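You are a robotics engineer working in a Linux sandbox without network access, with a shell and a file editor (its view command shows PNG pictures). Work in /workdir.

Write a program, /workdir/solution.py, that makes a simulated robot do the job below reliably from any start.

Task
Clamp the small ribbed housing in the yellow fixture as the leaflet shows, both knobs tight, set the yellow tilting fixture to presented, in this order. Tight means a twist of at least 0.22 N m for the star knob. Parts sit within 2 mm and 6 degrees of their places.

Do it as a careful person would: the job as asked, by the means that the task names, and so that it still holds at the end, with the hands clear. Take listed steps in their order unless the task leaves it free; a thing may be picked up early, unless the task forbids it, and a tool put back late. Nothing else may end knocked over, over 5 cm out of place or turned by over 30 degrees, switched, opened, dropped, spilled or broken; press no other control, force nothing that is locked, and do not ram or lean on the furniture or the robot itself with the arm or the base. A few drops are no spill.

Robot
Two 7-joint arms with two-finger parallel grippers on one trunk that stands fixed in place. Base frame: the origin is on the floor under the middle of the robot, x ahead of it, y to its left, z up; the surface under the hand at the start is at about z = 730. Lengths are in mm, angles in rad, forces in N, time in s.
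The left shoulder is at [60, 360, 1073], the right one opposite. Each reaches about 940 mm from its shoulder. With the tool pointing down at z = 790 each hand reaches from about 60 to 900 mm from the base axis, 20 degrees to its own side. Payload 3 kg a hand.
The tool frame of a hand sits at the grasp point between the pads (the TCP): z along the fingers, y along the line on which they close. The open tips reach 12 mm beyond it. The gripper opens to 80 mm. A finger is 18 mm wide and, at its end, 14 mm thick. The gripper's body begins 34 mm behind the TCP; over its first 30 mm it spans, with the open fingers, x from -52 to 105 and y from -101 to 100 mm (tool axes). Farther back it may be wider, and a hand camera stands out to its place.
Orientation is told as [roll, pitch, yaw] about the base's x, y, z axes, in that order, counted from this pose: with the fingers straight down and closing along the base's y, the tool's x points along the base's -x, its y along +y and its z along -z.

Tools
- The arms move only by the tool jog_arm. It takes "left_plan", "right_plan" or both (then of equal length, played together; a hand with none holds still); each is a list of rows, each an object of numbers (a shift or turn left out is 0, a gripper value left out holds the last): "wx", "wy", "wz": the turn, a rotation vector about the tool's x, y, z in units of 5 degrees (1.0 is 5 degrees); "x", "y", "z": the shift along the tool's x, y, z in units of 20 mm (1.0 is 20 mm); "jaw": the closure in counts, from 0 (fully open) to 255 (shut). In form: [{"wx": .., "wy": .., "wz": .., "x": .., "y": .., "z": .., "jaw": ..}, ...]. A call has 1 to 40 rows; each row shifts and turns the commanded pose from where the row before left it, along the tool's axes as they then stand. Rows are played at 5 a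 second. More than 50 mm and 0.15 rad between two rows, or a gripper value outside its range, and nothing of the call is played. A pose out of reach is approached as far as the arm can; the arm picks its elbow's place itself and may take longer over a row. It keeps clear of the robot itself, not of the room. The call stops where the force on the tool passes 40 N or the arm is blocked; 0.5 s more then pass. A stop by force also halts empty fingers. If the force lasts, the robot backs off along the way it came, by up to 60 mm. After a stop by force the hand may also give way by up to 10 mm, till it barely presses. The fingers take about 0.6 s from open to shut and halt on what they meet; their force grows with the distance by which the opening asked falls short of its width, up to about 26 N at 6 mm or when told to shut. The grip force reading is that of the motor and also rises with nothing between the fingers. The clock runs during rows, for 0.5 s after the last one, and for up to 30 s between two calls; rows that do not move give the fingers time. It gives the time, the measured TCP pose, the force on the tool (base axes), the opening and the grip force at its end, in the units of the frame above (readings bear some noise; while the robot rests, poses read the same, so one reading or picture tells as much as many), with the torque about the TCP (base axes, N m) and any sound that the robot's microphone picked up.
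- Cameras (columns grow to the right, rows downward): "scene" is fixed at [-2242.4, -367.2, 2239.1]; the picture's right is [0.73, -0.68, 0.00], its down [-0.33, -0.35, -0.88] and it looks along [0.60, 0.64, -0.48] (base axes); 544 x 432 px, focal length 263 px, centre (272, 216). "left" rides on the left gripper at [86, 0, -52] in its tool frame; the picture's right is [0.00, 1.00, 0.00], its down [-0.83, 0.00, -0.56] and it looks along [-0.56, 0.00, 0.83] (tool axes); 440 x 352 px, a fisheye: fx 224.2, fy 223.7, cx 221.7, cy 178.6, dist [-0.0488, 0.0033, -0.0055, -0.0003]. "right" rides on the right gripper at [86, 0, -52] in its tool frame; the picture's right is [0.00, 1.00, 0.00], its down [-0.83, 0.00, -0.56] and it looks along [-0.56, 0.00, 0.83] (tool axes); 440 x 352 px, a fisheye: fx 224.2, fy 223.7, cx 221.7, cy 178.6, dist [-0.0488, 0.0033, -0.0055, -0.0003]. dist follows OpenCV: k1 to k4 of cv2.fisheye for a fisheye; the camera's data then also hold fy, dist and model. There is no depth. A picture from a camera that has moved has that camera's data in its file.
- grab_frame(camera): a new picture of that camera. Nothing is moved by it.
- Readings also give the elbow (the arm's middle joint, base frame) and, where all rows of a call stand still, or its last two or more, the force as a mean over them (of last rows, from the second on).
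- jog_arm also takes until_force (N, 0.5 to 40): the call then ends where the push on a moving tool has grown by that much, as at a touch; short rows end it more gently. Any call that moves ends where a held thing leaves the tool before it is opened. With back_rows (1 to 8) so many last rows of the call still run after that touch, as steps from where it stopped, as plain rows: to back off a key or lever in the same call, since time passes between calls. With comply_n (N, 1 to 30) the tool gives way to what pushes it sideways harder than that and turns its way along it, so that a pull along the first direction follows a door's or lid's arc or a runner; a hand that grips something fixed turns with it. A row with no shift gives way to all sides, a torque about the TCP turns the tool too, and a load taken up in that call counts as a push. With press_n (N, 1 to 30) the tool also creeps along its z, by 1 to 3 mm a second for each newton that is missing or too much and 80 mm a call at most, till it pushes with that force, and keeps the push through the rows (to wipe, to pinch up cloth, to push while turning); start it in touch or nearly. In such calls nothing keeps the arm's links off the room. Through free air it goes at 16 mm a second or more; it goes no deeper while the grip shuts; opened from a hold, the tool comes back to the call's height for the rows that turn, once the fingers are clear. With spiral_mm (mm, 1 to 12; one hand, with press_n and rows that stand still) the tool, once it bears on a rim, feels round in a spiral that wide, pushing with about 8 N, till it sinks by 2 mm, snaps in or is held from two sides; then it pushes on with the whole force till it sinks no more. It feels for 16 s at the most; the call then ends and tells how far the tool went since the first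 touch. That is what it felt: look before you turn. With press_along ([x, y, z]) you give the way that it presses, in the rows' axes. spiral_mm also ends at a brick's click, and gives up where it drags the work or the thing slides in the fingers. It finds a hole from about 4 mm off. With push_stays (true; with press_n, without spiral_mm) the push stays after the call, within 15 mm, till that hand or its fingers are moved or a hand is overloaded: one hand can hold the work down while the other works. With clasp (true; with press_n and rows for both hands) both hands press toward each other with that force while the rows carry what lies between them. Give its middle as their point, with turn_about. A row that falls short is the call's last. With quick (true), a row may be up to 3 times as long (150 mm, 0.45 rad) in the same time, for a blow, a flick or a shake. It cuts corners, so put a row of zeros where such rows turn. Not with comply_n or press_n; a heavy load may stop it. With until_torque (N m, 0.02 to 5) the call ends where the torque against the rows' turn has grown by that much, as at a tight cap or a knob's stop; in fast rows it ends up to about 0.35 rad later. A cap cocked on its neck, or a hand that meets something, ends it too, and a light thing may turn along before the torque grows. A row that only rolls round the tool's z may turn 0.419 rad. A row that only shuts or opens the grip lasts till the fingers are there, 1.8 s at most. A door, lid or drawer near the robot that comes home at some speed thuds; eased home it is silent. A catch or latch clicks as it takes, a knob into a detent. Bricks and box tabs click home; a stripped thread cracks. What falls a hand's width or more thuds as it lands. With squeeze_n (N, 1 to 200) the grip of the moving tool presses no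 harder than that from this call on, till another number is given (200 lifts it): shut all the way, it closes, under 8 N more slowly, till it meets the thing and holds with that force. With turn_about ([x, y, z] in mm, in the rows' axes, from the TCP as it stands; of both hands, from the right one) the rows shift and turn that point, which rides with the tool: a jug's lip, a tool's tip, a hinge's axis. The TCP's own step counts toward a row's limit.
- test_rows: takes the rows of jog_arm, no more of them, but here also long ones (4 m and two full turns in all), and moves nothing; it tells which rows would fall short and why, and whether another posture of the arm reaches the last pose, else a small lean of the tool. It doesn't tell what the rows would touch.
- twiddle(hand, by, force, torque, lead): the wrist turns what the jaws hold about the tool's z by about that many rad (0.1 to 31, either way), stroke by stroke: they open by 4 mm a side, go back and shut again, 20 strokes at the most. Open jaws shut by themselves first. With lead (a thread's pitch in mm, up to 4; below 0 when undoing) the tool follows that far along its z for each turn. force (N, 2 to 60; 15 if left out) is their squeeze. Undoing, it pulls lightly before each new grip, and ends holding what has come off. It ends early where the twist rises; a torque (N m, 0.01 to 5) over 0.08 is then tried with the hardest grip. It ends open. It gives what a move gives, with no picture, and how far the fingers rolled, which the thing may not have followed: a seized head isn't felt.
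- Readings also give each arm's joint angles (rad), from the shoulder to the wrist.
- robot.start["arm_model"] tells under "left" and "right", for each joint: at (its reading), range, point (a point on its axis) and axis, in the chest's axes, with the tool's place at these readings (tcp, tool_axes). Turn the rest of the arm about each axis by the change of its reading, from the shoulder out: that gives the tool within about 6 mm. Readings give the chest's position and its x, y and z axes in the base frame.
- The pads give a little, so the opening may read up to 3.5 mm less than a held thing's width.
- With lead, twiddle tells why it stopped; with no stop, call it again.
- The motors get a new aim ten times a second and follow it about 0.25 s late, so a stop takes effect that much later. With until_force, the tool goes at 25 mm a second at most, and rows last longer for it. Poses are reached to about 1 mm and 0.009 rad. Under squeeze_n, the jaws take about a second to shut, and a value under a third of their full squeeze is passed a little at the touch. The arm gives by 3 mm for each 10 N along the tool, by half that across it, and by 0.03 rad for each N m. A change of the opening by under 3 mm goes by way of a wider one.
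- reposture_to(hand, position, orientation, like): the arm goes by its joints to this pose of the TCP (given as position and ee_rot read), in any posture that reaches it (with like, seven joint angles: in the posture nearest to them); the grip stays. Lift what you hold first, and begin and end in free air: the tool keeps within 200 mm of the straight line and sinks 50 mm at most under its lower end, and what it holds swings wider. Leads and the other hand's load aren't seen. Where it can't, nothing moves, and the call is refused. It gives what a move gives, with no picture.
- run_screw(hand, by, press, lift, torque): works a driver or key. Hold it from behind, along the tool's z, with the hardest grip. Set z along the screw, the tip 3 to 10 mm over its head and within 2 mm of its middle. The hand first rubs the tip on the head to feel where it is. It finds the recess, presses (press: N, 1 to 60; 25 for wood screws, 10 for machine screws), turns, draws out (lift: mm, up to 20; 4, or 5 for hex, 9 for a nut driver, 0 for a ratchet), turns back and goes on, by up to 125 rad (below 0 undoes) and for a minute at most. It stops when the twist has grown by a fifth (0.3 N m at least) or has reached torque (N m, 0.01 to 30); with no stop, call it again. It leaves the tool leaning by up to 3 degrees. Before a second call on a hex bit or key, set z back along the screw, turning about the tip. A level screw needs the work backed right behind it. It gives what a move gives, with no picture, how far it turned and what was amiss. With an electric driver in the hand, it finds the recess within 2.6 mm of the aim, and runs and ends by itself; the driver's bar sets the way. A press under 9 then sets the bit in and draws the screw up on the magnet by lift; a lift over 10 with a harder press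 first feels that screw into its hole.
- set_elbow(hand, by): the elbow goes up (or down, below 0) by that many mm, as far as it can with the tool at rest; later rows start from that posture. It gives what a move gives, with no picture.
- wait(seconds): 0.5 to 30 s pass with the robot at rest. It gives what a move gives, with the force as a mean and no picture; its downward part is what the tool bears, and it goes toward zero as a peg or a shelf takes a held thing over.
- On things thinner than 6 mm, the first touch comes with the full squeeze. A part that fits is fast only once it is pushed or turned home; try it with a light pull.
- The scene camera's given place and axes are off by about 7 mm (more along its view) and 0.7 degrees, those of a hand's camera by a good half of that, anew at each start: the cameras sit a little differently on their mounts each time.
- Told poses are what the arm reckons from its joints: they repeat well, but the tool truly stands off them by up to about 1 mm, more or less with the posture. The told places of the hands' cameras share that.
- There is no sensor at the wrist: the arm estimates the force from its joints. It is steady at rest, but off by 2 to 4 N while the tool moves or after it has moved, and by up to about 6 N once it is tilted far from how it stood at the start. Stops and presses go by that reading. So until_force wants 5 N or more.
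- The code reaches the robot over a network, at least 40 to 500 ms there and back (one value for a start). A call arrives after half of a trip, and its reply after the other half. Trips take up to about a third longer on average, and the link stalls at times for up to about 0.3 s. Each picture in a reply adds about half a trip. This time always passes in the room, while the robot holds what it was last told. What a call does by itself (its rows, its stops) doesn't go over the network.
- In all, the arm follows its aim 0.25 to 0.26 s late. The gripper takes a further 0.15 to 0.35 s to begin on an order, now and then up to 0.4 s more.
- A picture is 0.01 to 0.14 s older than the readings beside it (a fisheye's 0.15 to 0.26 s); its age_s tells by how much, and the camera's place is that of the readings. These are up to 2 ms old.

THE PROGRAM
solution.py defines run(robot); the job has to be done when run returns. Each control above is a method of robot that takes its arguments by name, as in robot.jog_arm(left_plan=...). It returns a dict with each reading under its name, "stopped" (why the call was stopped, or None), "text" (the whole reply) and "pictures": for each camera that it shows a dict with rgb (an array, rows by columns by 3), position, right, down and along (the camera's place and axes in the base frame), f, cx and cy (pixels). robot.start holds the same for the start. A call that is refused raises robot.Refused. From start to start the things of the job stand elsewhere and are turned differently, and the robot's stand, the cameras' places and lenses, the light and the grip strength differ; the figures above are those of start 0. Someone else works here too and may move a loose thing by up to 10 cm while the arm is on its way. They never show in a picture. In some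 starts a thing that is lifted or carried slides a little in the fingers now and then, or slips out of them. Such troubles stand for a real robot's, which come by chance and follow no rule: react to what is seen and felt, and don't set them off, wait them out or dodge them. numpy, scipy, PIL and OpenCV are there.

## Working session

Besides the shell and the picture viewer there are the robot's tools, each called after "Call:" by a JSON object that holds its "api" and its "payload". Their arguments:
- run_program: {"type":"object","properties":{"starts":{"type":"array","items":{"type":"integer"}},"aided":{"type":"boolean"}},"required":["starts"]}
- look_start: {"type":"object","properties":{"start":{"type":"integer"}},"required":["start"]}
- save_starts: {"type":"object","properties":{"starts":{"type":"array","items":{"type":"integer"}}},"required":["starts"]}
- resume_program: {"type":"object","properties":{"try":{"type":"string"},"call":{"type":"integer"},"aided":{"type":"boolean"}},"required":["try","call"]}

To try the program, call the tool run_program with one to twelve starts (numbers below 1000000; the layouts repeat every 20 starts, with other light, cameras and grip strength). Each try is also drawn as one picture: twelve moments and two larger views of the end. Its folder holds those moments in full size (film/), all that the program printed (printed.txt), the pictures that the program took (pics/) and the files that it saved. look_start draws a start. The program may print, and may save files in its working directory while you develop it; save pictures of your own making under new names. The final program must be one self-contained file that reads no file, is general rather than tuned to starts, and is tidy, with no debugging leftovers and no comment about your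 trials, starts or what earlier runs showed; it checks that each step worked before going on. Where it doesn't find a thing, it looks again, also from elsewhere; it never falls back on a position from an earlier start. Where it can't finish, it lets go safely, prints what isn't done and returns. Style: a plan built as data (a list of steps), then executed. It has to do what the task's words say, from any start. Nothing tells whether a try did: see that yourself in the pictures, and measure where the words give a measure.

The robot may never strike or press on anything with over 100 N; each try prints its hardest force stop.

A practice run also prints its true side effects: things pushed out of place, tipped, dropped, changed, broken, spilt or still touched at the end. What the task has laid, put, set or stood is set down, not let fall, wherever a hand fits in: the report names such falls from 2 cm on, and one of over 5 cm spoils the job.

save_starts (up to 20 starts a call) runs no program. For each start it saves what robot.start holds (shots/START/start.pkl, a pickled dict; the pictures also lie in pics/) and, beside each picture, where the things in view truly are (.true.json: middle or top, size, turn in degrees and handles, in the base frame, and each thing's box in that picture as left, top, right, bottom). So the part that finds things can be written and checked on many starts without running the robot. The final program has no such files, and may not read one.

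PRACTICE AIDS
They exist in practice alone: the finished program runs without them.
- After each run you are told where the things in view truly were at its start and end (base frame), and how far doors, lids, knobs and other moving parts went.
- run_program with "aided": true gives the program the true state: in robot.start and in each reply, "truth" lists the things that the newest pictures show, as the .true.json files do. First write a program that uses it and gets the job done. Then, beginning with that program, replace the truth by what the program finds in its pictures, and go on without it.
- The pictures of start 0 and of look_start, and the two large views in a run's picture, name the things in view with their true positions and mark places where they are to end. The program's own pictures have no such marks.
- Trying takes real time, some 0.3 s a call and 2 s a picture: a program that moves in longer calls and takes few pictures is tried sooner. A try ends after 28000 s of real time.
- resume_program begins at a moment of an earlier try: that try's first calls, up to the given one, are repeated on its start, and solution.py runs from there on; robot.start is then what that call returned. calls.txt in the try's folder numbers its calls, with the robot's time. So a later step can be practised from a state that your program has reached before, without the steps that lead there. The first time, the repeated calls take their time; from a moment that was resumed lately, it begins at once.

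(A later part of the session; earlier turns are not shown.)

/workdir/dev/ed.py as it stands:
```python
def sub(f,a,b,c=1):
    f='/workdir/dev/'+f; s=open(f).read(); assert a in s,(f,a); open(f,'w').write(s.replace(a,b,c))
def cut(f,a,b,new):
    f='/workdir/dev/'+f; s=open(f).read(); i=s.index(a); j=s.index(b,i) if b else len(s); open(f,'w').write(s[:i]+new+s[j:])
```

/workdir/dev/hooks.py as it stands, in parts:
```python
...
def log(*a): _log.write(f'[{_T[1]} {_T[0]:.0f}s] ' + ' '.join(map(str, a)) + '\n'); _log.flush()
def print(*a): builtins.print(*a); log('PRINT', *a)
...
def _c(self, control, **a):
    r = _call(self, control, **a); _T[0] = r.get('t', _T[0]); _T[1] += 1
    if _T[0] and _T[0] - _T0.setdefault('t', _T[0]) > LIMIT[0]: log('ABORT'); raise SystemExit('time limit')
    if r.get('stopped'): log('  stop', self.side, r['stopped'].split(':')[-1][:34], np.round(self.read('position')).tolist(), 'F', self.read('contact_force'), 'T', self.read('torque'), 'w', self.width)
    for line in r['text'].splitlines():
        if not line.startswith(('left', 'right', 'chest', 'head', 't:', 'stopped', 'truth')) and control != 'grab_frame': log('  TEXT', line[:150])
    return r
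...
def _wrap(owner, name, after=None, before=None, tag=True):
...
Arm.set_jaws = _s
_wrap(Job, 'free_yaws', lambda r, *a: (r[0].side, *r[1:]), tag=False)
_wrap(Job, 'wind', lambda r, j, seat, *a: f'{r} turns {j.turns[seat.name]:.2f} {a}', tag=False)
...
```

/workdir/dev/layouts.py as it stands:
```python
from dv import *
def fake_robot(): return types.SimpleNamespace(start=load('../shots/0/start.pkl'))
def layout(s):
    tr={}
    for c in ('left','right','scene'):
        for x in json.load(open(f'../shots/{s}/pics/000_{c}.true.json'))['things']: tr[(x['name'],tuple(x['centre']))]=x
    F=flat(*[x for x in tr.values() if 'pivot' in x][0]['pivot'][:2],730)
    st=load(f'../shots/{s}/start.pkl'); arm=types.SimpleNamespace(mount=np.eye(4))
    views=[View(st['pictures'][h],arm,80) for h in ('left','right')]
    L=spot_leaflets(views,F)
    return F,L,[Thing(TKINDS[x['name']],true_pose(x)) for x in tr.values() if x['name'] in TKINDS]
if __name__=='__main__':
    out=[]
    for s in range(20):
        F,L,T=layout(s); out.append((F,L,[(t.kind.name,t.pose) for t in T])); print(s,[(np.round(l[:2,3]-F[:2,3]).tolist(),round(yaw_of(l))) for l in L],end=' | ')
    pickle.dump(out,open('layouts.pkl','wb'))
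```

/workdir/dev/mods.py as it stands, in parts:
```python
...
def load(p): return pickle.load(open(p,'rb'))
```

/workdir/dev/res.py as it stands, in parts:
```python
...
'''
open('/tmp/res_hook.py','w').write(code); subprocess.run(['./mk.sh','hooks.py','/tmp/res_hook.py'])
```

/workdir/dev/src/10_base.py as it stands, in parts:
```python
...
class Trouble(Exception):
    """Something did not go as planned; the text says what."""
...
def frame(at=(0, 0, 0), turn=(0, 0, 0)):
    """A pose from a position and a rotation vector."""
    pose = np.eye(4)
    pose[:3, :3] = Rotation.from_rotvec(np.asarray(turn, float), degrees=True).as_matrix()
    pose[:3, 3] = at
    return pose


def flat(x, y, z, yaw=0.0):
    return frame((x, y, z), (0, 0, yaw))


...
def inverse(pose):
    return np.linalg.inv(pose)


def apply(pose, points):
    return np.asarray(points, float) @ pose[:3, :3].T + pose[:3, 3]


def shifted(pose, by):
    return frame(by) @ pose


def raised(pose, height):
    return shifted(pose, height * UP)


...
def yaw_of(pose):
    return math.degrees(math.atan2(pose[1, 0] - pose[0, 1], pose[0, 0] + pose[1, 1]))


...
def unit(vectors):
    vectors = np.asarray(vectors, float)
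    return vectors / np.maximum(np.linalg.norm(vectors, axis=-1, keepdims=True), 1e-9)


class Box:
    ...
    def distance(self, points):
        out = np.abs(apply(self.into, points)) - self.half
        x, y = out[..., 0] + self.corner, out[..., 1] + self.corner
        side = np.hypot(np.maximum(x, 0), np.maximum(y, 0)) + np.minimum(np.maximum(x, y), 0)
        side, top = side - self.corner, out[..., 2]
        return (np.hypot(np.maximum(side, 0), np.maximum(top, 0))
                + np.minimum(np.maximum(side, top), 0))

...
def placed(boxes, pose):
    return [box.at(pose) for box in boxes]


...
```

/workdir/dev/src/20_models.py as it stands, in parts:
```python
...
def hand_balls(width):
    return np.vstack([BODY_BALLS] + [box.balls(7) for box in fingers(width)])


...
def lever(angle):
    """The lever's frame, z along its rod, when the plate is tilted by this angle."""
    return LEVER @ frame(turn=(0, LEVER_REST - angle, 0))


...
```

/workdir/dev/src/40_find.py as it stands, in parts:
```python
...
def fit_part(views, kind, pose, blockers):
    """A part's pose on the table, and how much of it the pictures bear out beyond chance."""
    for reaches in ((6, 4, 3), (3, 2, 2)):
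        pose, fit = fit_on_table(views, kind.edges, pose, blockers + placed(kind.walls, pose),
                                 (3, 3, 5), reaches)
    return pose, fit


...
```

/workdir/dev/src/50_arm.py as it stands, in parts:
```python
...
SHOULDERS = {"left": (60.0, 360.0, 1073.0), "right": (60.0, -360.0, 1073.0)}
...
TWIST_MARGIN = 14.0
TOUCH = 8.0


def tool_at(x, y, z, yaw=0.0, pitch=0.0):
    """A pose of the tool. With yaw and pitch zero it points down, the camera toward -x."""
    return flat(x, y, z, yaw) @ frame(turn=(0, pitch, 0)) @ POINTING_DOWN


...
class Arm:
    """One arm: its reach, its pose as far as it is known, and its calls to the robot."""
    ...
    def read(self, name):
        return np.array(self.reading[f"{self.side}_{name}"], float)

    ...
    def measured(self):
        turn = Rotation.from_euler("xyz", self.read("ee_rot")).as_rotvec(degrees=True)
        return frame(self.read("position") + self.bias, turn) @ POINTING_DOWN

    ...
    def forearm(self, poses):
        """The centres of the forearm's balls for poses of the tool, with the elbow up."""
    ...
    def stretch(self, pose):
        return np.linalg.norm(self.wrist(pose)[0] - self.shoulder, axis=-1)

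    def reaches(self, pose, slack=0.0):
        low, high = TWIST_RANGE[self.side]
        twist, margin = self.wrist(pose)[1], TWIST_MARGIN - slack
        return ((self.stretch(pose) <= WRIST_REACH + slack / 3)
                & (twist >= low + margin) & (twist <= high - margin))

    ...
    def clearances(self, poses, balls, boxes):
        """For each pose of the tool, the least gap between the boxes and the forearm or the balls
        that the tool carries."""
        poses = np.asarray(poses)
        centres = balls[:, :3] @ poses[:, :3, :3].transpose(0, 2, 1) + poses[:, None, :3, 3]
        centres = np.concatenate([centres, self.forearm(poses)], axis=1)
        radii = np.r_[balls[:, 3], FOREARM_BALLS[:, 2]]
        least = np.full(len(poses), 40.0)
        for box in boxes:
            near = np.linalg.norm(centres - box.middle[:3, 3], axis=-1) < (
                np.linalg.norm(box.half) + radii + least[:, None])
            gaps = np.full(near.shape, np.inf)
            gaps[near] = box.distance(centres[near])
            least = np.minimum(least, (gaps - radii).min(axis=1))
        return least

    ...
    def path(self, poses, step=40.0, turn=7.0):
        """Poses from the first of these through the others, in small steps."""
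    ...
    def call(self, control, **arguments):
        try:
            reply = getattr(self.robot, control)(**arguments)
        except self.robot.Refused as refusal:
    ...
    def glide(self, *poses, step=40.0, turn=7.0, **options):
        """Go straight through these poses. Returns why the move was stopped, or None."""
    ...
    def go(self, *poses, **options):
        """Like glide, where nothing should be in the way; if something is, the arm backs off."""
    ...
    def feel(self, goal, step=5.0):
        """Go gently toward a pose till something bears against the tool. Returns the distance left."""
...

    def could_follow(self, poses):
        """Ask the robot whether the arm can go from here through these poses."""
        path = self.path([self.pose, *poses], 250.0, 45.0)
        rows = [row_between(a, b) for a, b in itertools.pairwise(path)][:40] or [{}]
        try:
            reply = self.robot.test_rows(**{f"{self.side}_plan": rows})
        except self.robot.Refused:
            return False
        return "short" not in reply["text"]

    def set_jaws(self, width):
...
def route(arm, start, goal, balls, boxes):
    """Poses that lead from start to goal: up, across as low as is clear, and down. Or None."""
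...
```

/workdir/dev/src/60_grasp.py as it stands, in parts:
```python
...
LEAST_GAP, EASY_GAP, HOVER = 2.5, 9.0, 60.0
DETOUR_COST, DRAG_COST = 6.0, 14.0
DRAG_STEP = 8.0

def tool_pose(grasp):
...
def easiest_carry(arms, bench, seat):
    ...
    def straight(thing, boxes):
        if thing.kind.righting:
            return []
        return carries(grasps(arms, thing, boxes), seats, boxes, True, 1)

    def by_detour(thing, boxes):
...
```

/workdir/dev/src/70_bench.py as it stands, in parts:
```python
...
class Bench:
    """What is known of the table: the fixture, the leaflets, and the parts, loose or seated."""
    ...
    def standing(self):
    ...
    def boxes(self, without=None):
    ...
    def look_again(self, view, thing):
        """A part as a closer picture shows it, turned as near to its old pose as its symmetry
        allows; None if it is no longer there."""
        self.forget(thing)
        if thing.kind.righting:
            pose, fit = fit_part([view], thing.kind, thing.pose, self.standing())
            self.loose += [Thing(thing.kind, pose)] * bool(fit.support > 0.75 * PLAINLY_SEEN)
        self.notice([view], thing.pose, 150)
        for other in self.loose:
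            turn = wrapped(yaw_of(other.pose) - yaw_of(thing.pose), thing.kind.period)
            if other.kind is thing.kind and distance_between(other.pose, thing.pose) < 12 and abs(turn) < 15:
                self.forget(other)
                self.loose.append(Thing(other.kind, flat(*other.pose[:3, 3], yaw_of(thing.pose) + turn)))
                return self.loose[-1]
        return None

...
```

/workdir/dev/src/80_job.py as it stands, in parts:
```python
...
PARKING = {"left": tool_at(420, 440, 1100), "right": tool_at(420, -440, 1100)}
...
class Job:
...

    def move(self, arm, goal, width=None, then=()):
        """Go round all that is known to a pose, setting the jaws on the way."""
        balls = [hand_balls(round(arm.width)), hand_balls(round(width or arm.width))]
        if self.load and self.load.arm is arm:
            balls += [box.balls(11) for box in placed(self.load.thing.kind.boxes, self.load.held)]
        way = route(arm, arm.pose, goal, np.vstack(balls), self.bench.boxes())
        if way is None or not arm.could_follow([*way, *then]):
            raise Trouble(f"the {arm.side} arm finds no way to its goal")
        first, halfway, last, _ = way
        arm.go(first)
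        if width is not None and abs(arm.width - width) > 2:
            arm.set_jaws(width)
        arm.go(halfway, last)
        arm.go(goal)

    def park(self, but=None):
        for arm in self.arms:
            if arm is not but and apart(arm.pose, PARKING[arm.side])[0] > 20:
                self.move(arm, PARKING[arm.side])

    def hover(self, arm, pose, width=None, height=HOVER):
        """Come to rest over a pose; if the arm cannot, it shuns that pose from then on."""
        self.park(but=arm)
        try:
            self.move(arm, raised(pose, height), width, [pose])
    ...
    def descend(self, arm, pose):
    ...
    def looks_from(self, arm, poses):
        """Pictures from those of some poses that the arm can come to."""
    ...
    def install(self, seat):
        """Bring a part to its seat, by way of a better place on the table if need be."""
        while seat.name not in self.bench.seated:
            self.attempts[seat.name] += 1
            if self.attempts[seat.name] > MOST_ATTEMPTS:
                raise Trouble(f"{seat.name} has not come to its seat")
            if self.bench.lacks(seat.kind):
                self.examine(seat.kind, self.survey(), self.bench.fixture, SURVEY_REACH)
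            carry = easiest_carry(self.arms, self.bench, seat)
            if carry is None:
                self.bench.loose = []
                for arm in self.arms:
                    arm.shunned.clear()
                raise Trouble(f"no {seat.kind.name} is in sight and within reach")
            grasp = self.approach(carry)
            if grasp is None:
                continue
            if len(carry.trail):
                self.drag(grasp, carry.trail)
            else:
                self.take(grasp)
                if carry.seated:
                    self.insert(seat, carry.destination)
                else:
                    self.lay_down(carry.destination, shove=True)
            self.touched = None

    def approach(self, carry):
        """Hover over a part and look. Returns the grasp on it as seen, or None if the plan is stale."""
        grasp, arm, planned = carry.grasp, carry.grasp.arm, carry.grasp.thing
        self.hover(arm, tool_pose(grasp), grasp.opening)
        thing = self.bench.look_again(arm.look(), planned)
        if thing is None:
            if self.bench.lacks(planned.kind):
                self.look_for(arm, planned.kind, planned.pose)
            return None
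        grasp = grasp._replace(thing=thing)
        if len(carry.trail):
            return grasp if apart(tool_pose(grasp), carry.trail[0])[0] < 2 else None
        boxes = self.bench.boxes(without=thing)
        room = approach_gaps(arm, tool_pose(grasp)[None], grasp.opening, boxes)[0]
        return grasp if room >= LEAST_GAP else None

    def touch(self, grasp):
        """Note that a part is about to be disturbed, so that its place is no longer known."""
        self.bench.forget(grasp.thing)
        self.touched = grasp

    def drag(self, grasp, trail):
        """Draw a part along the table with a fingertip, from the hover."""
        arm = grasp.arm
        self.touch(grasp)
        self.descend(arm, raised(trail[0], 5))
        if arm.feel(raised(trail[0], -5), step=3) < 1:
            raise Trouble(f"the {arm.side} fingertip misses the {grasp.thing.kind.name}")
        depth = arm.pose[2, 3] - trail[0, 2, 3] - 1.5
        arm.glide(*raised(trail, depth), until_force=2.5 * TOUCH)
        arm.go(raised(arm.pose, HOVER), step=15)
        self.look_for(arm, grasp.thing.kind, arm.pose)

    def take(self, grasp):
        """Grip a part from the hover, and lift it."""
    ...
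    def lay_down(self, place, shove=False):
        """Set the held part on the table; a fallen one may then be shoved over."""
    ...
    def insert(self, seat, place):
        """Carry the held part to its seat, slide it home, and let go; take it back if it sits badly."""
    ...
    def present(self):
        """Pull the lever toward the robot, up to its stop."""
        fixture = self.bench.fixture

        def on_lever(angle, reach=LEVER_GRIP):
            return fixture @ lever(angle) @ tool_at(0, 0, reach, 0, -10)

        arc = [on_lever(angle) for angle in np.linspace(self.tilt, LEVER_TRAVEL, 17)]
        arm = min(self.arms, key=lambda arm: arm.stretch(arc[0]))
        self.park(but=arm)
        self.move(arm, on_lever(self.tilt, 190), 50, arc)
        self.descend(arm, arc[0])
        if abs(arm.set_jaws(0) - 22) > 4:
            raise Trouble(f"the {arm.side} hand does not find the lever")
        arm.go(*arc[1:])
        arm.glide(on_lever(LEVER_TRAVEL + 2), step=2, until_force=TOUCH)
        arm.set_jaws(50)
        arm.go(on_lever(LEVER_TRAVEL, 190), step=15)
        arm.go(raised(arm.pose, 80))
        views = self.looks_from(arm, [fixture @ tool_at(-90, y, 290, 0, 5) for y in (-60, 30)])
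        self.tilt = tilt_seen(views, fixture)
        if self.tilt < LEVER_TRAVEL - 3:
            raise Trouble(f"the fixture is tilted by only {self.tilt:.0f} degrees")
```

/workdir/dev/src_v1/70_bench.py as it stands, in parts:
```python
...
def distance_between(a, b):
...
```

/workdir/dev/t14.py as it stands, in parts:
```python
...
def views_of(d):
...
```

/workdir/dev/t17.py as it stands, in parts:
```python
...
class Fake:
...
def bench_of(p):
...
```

View /workdir/dev/a.png

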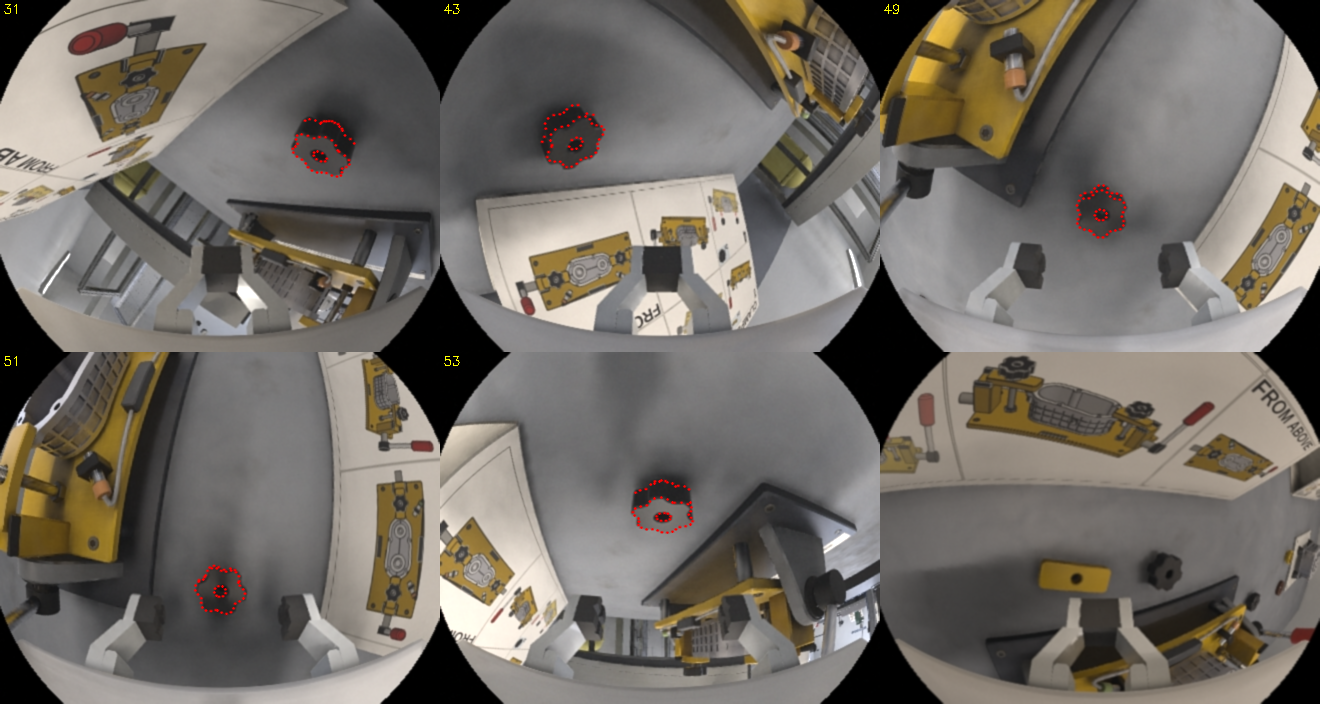

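```bash
cd /workdir/dev; cat > t33.py <<'E'
from t17 import *
def near(arm,T,w,b):
    balls=hand_balls(w); c=np.vstack([apply(T,balls[:,:3]),arm.forearm(T[None])[0]]); r=np.r_[balls[:,3],FOREARM_BALLS[:,2]]
    out=[]
    for box in b.boxes():
        d=box.distance(c)-r; i=d.argmin()
        for name,sl in (('hand',slice(0,len(balls))),('arm',slice(len(balls),None))):
            i=np.arange(len(d))[sl][d[sl].argmin()]
            out.append((round(d[i],1),name,balls[i].round().tolist() if i<len(balls) else i-len(balls),np.round(box.middle[:3,3]).tolist(),box.half.tolist()))
    for o in sorted(out,key=lambda o:o[0])[:5]: print('   ',o)
if __name__=='__main__':
    vs=views_of('../runs/036_start55'); v=vs[51]; b=bench_of(v.pic); arm=Arm(Fake(),'right')
    for h in (60,30,13,0): print(h); near(arm,raised(v.tool,h),58,b)
    vs=views_of('../runs/036_start72')
    for v in vs:
        if v.pic['tag']=='approach' and v.width<3:
            print(v.name,v.tool[:3,3],yaw_of(v.tool@POINTING_DOWN)); near(Arm(Fake(),'left'),raised(v.tool,-55),0,bench_of(v.pic))
E
python t33.py
```

```text
60
    (np.float64(-2.2), 'hand', [1.0, -86.0, -50.0, 16.0], [711.0, -170.0, 889.0], [11.0, 11.0, 25.5])
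    (np.float64(35.7), 'hand', [-1.0, -86.0, -50.0, 16.0], [690.0, -170.0, 832.0], [6.0, 6.0, 36.0])
    (np.float64(44.3), 'hand', [-1.0, 86.0, -50.0, 16.0], [938.0, 25.0, 862.0], [141.0, 210.0, 3.0])
    (np.float64(66.3), 'hand', [-2.0, -36.0, 5.0, 7.0], [678.0, -145.0, 798.0], [28.0, 6.5, 23.0])
    (np.float64(67.2), 'hand', [2.0, -36.0, 5.0, 7.0], [678.0, -126.0, 814.0], [18.0, 11.25, 28.0])
30
    (np.float64(-0.9), 'hand', [1.0, -86.0, -50.0, 16.0], [711.0, -170.0, 889.0], [11.0, 11.0, 25.5])
    (np.float64(12.7), 'hand', [1.0, -86.0, -50.0, 16.0], [690.0, -170.0, 832.0], [6.0, 6.0, 36.0])
    (np.float64(34.1), 'hand', [-1.0, 86.0, -50.0, 16.0], [938.0, 25.0, 862.0], [141.0, 210.0, 3.0])
    (np.float64(52.7), 'hand', [-2.0, -36.0, 5.0, 7.0], [678.0, -145.0, 798.0], [28.0, 6.5, 23.0])
    (np.float64(56.1), 'hand', [-1.0, -86.0, -50.0, 16.0], [678.0, -166.0, 798.0], [16.0, 16.5, 16.0])
13
    (np.float64(1.5), 'hand', [1.0, -86.0, -50.0, 16.0], [711.0, -170.0, 889.0], [11.0, 11.0, 25.5])
    (np.float64(7.0), 'hand', [1.0, -86.0, -50.0, 16.0], [690.0, -170.0, 832.0], [6.0, 6.0, 36.0])
    (np.float64(28.3), 'hand', [-1.0, 86.0, -50.0, 16.0], [938.0, 25.0, 862.0], [141.0, 210.0, 3.0])
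    (np.float64(40.7), 'hand', [-1.0, -86.0, -50.0, 16.0], [678.0, -166.0, 798.0], [16.0, 16.5, 16.0])
    (np.float64(44.6), 'hand', [-2.0, -36.0, 5.0, 7.0], [678.0, -17.0, 781.0], [52.0, 120.0, 5.0])
0
    (np.float64(2.7), 'hand', [16.0, -86.0, -76.0, 16.0], [711.0, -170.0, 889.0], [11.0, 11.0, 25.5])
    (np.float64(9.0), 'hand', [1.0, -86.0, -50.0, 16.0], [690.0, -170.0, 832.0], [6.0, 6.0, 36.0])
    (np.float64(23.8), 'hand', [-1.0, 86.0, -50.0, 16.0], [938.0, 25.0, 862.0], [141.0, 210.0, 3.0])
    (np.float64(29.7), 'hand', [-1.0, -86.0, -50.0, 16.0], [678.0, -166.0, 798.0], [16.0, 16.5, 16.0])
    (np.float64(36.9), 'hand', [2.0, -36.0, 5.0, 7.0], [678.0, -17.0, 781.0], [52.0, 120.0, 5.0])
20 [853.37  11.38 819.5 ] 171.16935162262462
    (np.float64(7.0), 'hand', [-44.0, 7.0, -53.0, 9.0], [728.0, 83.0, 781.0], [52.0, 120.0, 5.0])
    (np.float64(7.1), 'hand', [-44.0, -7.0, -74.0, 9.0], [773.0, 83.0, 791.0], [6.5, 22.5, 5.0])
    (np.float64(8.5), 'arm', np.int64(0), [728.0, 83.0, 812.0], [55.0, 28.0, 22.0])
    (np.float64(9.6), 'arm', np.int64(0), [728.0, 83.0, 827.0], [61.0, 13.0, 7.0])
    (np.float64(9.7), 'arm', np.int64(0), [728.0, 163.0, 839.0], [30.0, 11.0, 5.0])
25 [849.84  19.32 819.05] -173.03873024286295
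    (np.float64(6.5), 'hand', [-44.0, -7.0, -53.0, 9.0], [728.0, 83.0, 781.0], [52.0, 120.0, 5.0])
    (np.float64(10.0), 'hand', [-44.0, -7.0, -64.0, 9.0], [773.0, 83.0, 791.0], [6.5, 22.5, 5.0])
    (np.float64(11.4), 'arm', np.int64(0), [728.0, 163.0, 839.0], [30.0, 11.0, 5.0])
    (np.float64(14.0), 'hand', [-44.0, 7.0, -53.0, 9.0], [766.0, 13.0, 797.0], [16.5, 8.0, 10.5])
    (np.float64(14.3), 'arm', np.int64(0), [728.0, 163.0, 822.0], [4.5, 4.5, 36.0])
30 [850.71  19.09 819.4 ] -171.63516112636427
    (np.float64(7.5), 'hand', [-44.0, -7.0, -53.0, 9.0], [728.0, 83.0, 781.0], [52.0, 120.0, 5.0])
    (np.float64(12.1), 'arm', np.int64(0), [728.0, 163.0, 839.0], [30.0, 11.0, 5.0])
    (np.float64(12.2), 'hand', [-44.0, -7.0, -64.0, 9.0], [773.0, 83.0, 791.0], [6.5, 22.5, 5.0])
    (np.float64(13.6), 'hand', [-44.0, 7.0, -53.0, 9.0], [766.0, 13.0, 797.0], [16.5, 8.0, 10.5])
    (np.float64(15.3), 'arm', np.int64(0), [728.0, 163.0, 822.0], [4.5, 4.5, 36.0])
36 [850.27  19.83 819.73] -172.57237752588009
    (np.float64(7.0), 'hand', [-44.0, -7.0, -53.0, 9.0], [728.0, 83.0, 781.0], [52.0, 120.0, 5.0])
    (np.float64(9.3), 'hand', [-44.0, -7.0, -64.0, 9.0], [773.0, 83.0, 791.0], [6.5, 22.5, 5.0])
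    (np.float64(10.4), 'arm', np.int64(0), [728.0, 163.0, 839.0], [30.0, 11.0, 5.0])
    (np.float64(12.6), 'arm', np.int64(0), [728.0, 163.0, 822.0], [4.5, 4.5, 36.0])
    (np.float64(15.3), 'hand', [-44.0, 7.0, -53.0, 9.0], [766.0, 13.0, 797.0], [16.5, 8.0, 10.5])
41 [857.63  32.82 817.53] 171.71616267446882
    (np.float64(8.9), 'hand', [-44.0, 0.0, -64.0, 9.0], [773.0, 83.0, 791.0], [6.5, 22.5, 5.0])
    (np.float64(9.8), 'arm', np.int64(0), [728.0, 163.0, 839.0], [30.0, 11.0, 5.0])
    (np.float64(10.5), 'hand', [-44.0, 7.0, -53.0, 9.0], [728.0, 83.0, 781.0], [52.0, 120.0, 5.0])
    (np.float64(13.3), 'arm', np.int64(0), [728.0, 83.0, 812.0], [55.0, 28.0, 22.0])
    (np.float64(13.6), 'arm', np.int64(0), [728.0, 163.0, 822.0], [4.5, 4.5, 36.0])
```

```bash
cd /workdir/dev; python - <<'E'
from ed import *
sub('src/50_arm.py','''    def could_follow(self, poses):''','''    def raise_elbow(self):
        """The elbow drifts sideways as the arm moves; the clearances hold with it upright."""
        sideways = unit(np.cross(self.forearm(self.pose[None])[0, 0] - self.shoulder, UP))
        if abs((self.read("elbow") - self.shoulder) @ sideways) > 10:
            self.call("set_elbow", hand=self.side, by=300)

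    def could_follow(self, poses):''')
cut('src/80_job.py','    def move(self','    def park(','''    def move(self, arm, goal, width=None, then=()):
        """Go round all that is known to a pose, setting the jaws on the way."""
        balls = [hand_balls(round(arm.width)), hand_balls(round(width or arm.width))]
        if self.load and self.load.arm is arm:
            balls += [box.balls(11) for box in placed(self.load.thing.kind.boxes, self.load.held)]
        balls, boxes = np.vstack(balls), self.bench.boxes()
        way = route(arm, arm.pose, goal, balls, boxes)
        if way is None or not arm.could_follow([*way, *then]):
            raise Trouble(f"the {arm.side} arm finds no way to its goal")

        def leg(end):
            cramped = arm.clearances(arm.path([arm.pose, end], 10.0), balls, boxes).min() < CRAMPED
            arm.go(end, **(dict(step=5, until_force=1.5 * TOUCH) if cramped else {}))

        first, halfway, last, _ = way
        leg(first)
        if width is not None and abs(arm.width - width) > 2:
            arm.set_jaws(width)
        arm.go(halfway, last)
        if arm.clearances([goal, *then], np.empty((0, 4)), boxes).min() < FAR:
            arm.raise_elbow()
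        leg(goal)

''')
sub('src/50_arm.py','least = np.full(len(poses), 40.0)','least = np.full(len(poses), FAR)')
sub('src/50_arm.py','TOUCH = 8.0\n','TOUCH = 8.0\nCRAMPED, FAR = 7.0, 50.0\n')
cut('src/80_job.py','        grasp = grasp._replace(thing=thing)\n','    def touch(','''        if len(carry.trail):
            return grasp._replace(thing=thing) if distance_between(thing.pose, planned.pose) < 3 else None
        pose = thing.pose @ inverse(grasp.held)
        if thing.kind is KNOB:
            pose = shifted(tool_pose(grasp), (thing.pose - planned.pose)[:3, 3])
        room = arm.clearances(arm.path([raised(pose, HOVER), pose], 15.0), hand_balls(grasp.opening),
                              self.bench.boxes(without=thing))
        if room.min() < 0.5 or not arm.reaches(pose, slack=10.0):
            return None
        return grasp._replace(thing=thing, held=inverse(pose) @ thing.pose)

''')
sub('src/80_job.py','''                self.take(grasp)
                if carry.seated:
                    self.insert(seat, carry.destination)
                else:
                    self.lay_down(carry.destination, shove=True)''','''                self.take(grasp)
                place = carry.destination @ inverse(carry.grasp.held) @ grasp.held
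                if carry.seated:
                    self.insert(seat, place)
                else:
                    self.lay_down(place, shove=True)''')
cut('src/80_job.py','        if arm.feel(raised(trail[0], -5), step=3) < 1:','        arm.glide(*raised(trail, depth)','''        arm.feel(raised(trail[0], -9), step=3)
        depth = arm.measured()[2, 3] - trail[0, 2, 3] - DRAG_PRESS
        if depth < -5 - DRAG_PRESS:
            arm.shunned.append(trail[0])
            raise Trouble(f"the {arm.side} fingertip misses the {grasp.thing.kind.name}")
''')
sub('src/80_job.py','arm.glide(*raised(trail, depth), until_force=2.5 * TOUCH)','arm.glide(*raised(trail, depth), until_force=3 * TOUCH)')
sub('src/60_grasp.py','DRAG_STEP = 8.0','DRAG_STEP, DRAG_PRESS = 8.0, 3.0')
sub('src/70_bench.py','''        if thing.kind.righting:
            pose, fit = fit_part([view], thing.kind, thing.pose, self.standing())
            self.loose += [Thing(thing.kind, pose)] * bool(fit.support > 0.75 * PLAINLY_SEEN)
''','''        pose, fit = fit_part([view], thing.kind, thing.pose, self.standing())
        if fit.support > 0.8 * PLAINLY_SEEN:
            self.loose.append(Thing(thing.kind, pose))
''')
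cut('src/80_job.py','        def on_lever(','        views = self.looks_from(arm, [fixture @ tool_at(-90','''        def on_lever(angle, lean, back=0):
            return fixture @ lever(angle) @ tool_at(0, 0, LEVER_GRIP, 0, lean) @ frame((0, 0, -back))

        arm = min(self.arms, key=lambda arm: arm.stretch(on_lever(0, 0)))
        lean = next((lean for lean in (-10, -20, -30)
                     if arm.reaches(on_lever(self.tilt, lean, HOVER), slack=-15.0)), -40)
        arc = [on_lever(angle, lean) for angle in np.linspace(self.tilt, LEVER_TRAVEL, 17)]
        self.park(but=arm)
        self.move(arm, on_lever(self.tilt, lean, HOVER), 50, arc)
        self.descend(arm, arc[0])
        if abs(arm.set_jaws(0) - 22) > 4:
            raise Trouble(f"the {arm.side} hand does not find the lever")
        arm.go(*arc[1:])
        arm.glide(on_lever(LEVER_TRAVEL + 2, lean), step=2, until_force=TOUCH)
        arm.set_jaws(50)
        arm.go(on_lever(LEVER_TRAVEL, lean, 85), step=15)
        arm.go(raised(arm.pose, 80))
''')
sub('hooks.py',"_wrap(Job, 'free_yaws'","""_re = Arm.raise_elbow
def _r(self):
    e = self.read('elbow'); j = self.read('joint angles')[4]; _re(self); log('  elbow', e, j, '->', self.read('elbow'), self.read('joint angles')[4])
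Arm.raise_elbow = _r
_wrap(Job, 'free_yaws'""")
sub('hooks.py',"'stopped', 'truth'))","'stopped', 'truth', 'stops so', 'hardest press'))")
sub('hooks.py',"[-1][:34]","[-1][:50]")
E
./mk.sh hooks.py; cat > t34.py <<'E'
from layouts import *
from t17 import Fake
for s,(F,L,T) in enumerate(load('layouts.pkl')):
    arms=[Arm(Fake(),x) for x in SHOULDERS]; b=Bench(); b.fixture,b.leaflets=F,L
    for seat in (ON_PINS,LEFT_STRAP,RIGHT_STRAP): b.seated[seat.name]=Thing(seat.kind,F@flat(*seat.place,-90))
    for seat in (LEFT_KNOB,RIGHT_KNOB): b.seated[seat.name]=Thing(seat.kind,F@flat(*seat.place,-90))
    def on_lever(angle, lean, back=0): return F @ lever(angle) @ tool_at(0, 0, LEVER_GRIP, 0, lean) @ frame((0, 0, -back))
    arm = min(arms, key=lambda arm: arm.stretch(on_lever(0, 0)))
    lean = next((lean for lean in (-10, -20, -30) if arm.reaches(on_lever(0, lean, HOVER), slack=-15.0)), -40)
    r=route(arm,PARKING[arm.side],on_lever(0,lean,HOVER),np.vstack([hand_balls(50),hand_balls(80)]),b.boxes())
    print(s,F[:2,3].round(),arm.side,lean,[round(arm.stretch(on_lever(a,lean,k))) for a,k in((0,60),(0,0),(40,0),(40,85))],r is not None,arm.clearances([on_lever(0,lean,k) for k in (60,30,0)],hand_balls(50),b.boxes()), arm.clearances([on_lever(0,lean,60)],hand_balls(80),b.boxes()))
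E
python t34.py
```

```text
0 [578.  82.] right -10 [588, 572, 396, 364] True [37.27 15.92 14.02] [46.13]
1 [578.  32.] right -10 [569, 552, 369, 335] True [37.27 15.92 14.02] [46.13]
2 [628. -18.] right -10 [600, 582, 392, 353] True [37.27 15.92 14.02] [46.13]
3 [578.  82.] right -10 [588, 572, 396, 364] True [37.27 15.92 14.02] [46.13]
4 [628. -18.] right -10 [600, 582, 392, 353] True [37.27 15.92 14.02] [46.13]
5 [678. -18.] right -10 [647, 630, 438, 399] True [37.27 15.92 14.02] [46.13]
6 [628.  32.] right -10 [615, 598, 413, 376] True [37.27 15.92 14.02] [46.13]
7 [628.  82.] right -10 [633, 617, 438, 404] True [37.27 15.92 14.02] [46.13]
8 [628. -18.] right -10 [600, 582, 392, 353] True [37.27 15.92 14.02] [46.13]
9 [628.  82.] right -10 [633, 617, 438, 404] True [37.27 15.92 14.02] [46.13]
10 [628. 232.] left -10 [630, 614, 434, 399] True [37.27 15.92 14.02] [46.13]
11 [678.  82.] right -10 [679, 663, 480, 445] True [37.27 15.92 14.02] [46.13]
12 [728.  82.] right -20 [679, 674, 507, 456] True [37.25 16.18 14.  ] [46.29]
13 [578.  82.] right -10 [588, 572, 396, 364] True [37.27 15.92 14.02] [46.13]
14 [678.  82.] right -10 [679, 663, 480, 445] True [37.27 15.92 14.02] [46.13]
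15 [678. -18.] right -10 [647, 630, 438, 399] True [37.27 15.92 14.02] [46.13]
16 [728. -68.] right -10 [684, 668, 471, 430] True [37.27 15.92 14.02] [46.13]
17 [578.  82.] right -10 [588, 572, 396, 364] True [37.27 15.92 14.02] [46.13]
18 [628.  32.] right -10 [615, 598, 413, 376] True [37.27 15.92 14.02] [46.13]
19 [628. -18.] right -10 [600, 582, 392, 353] True [37.27 15.92 14.02] [46.13]
```

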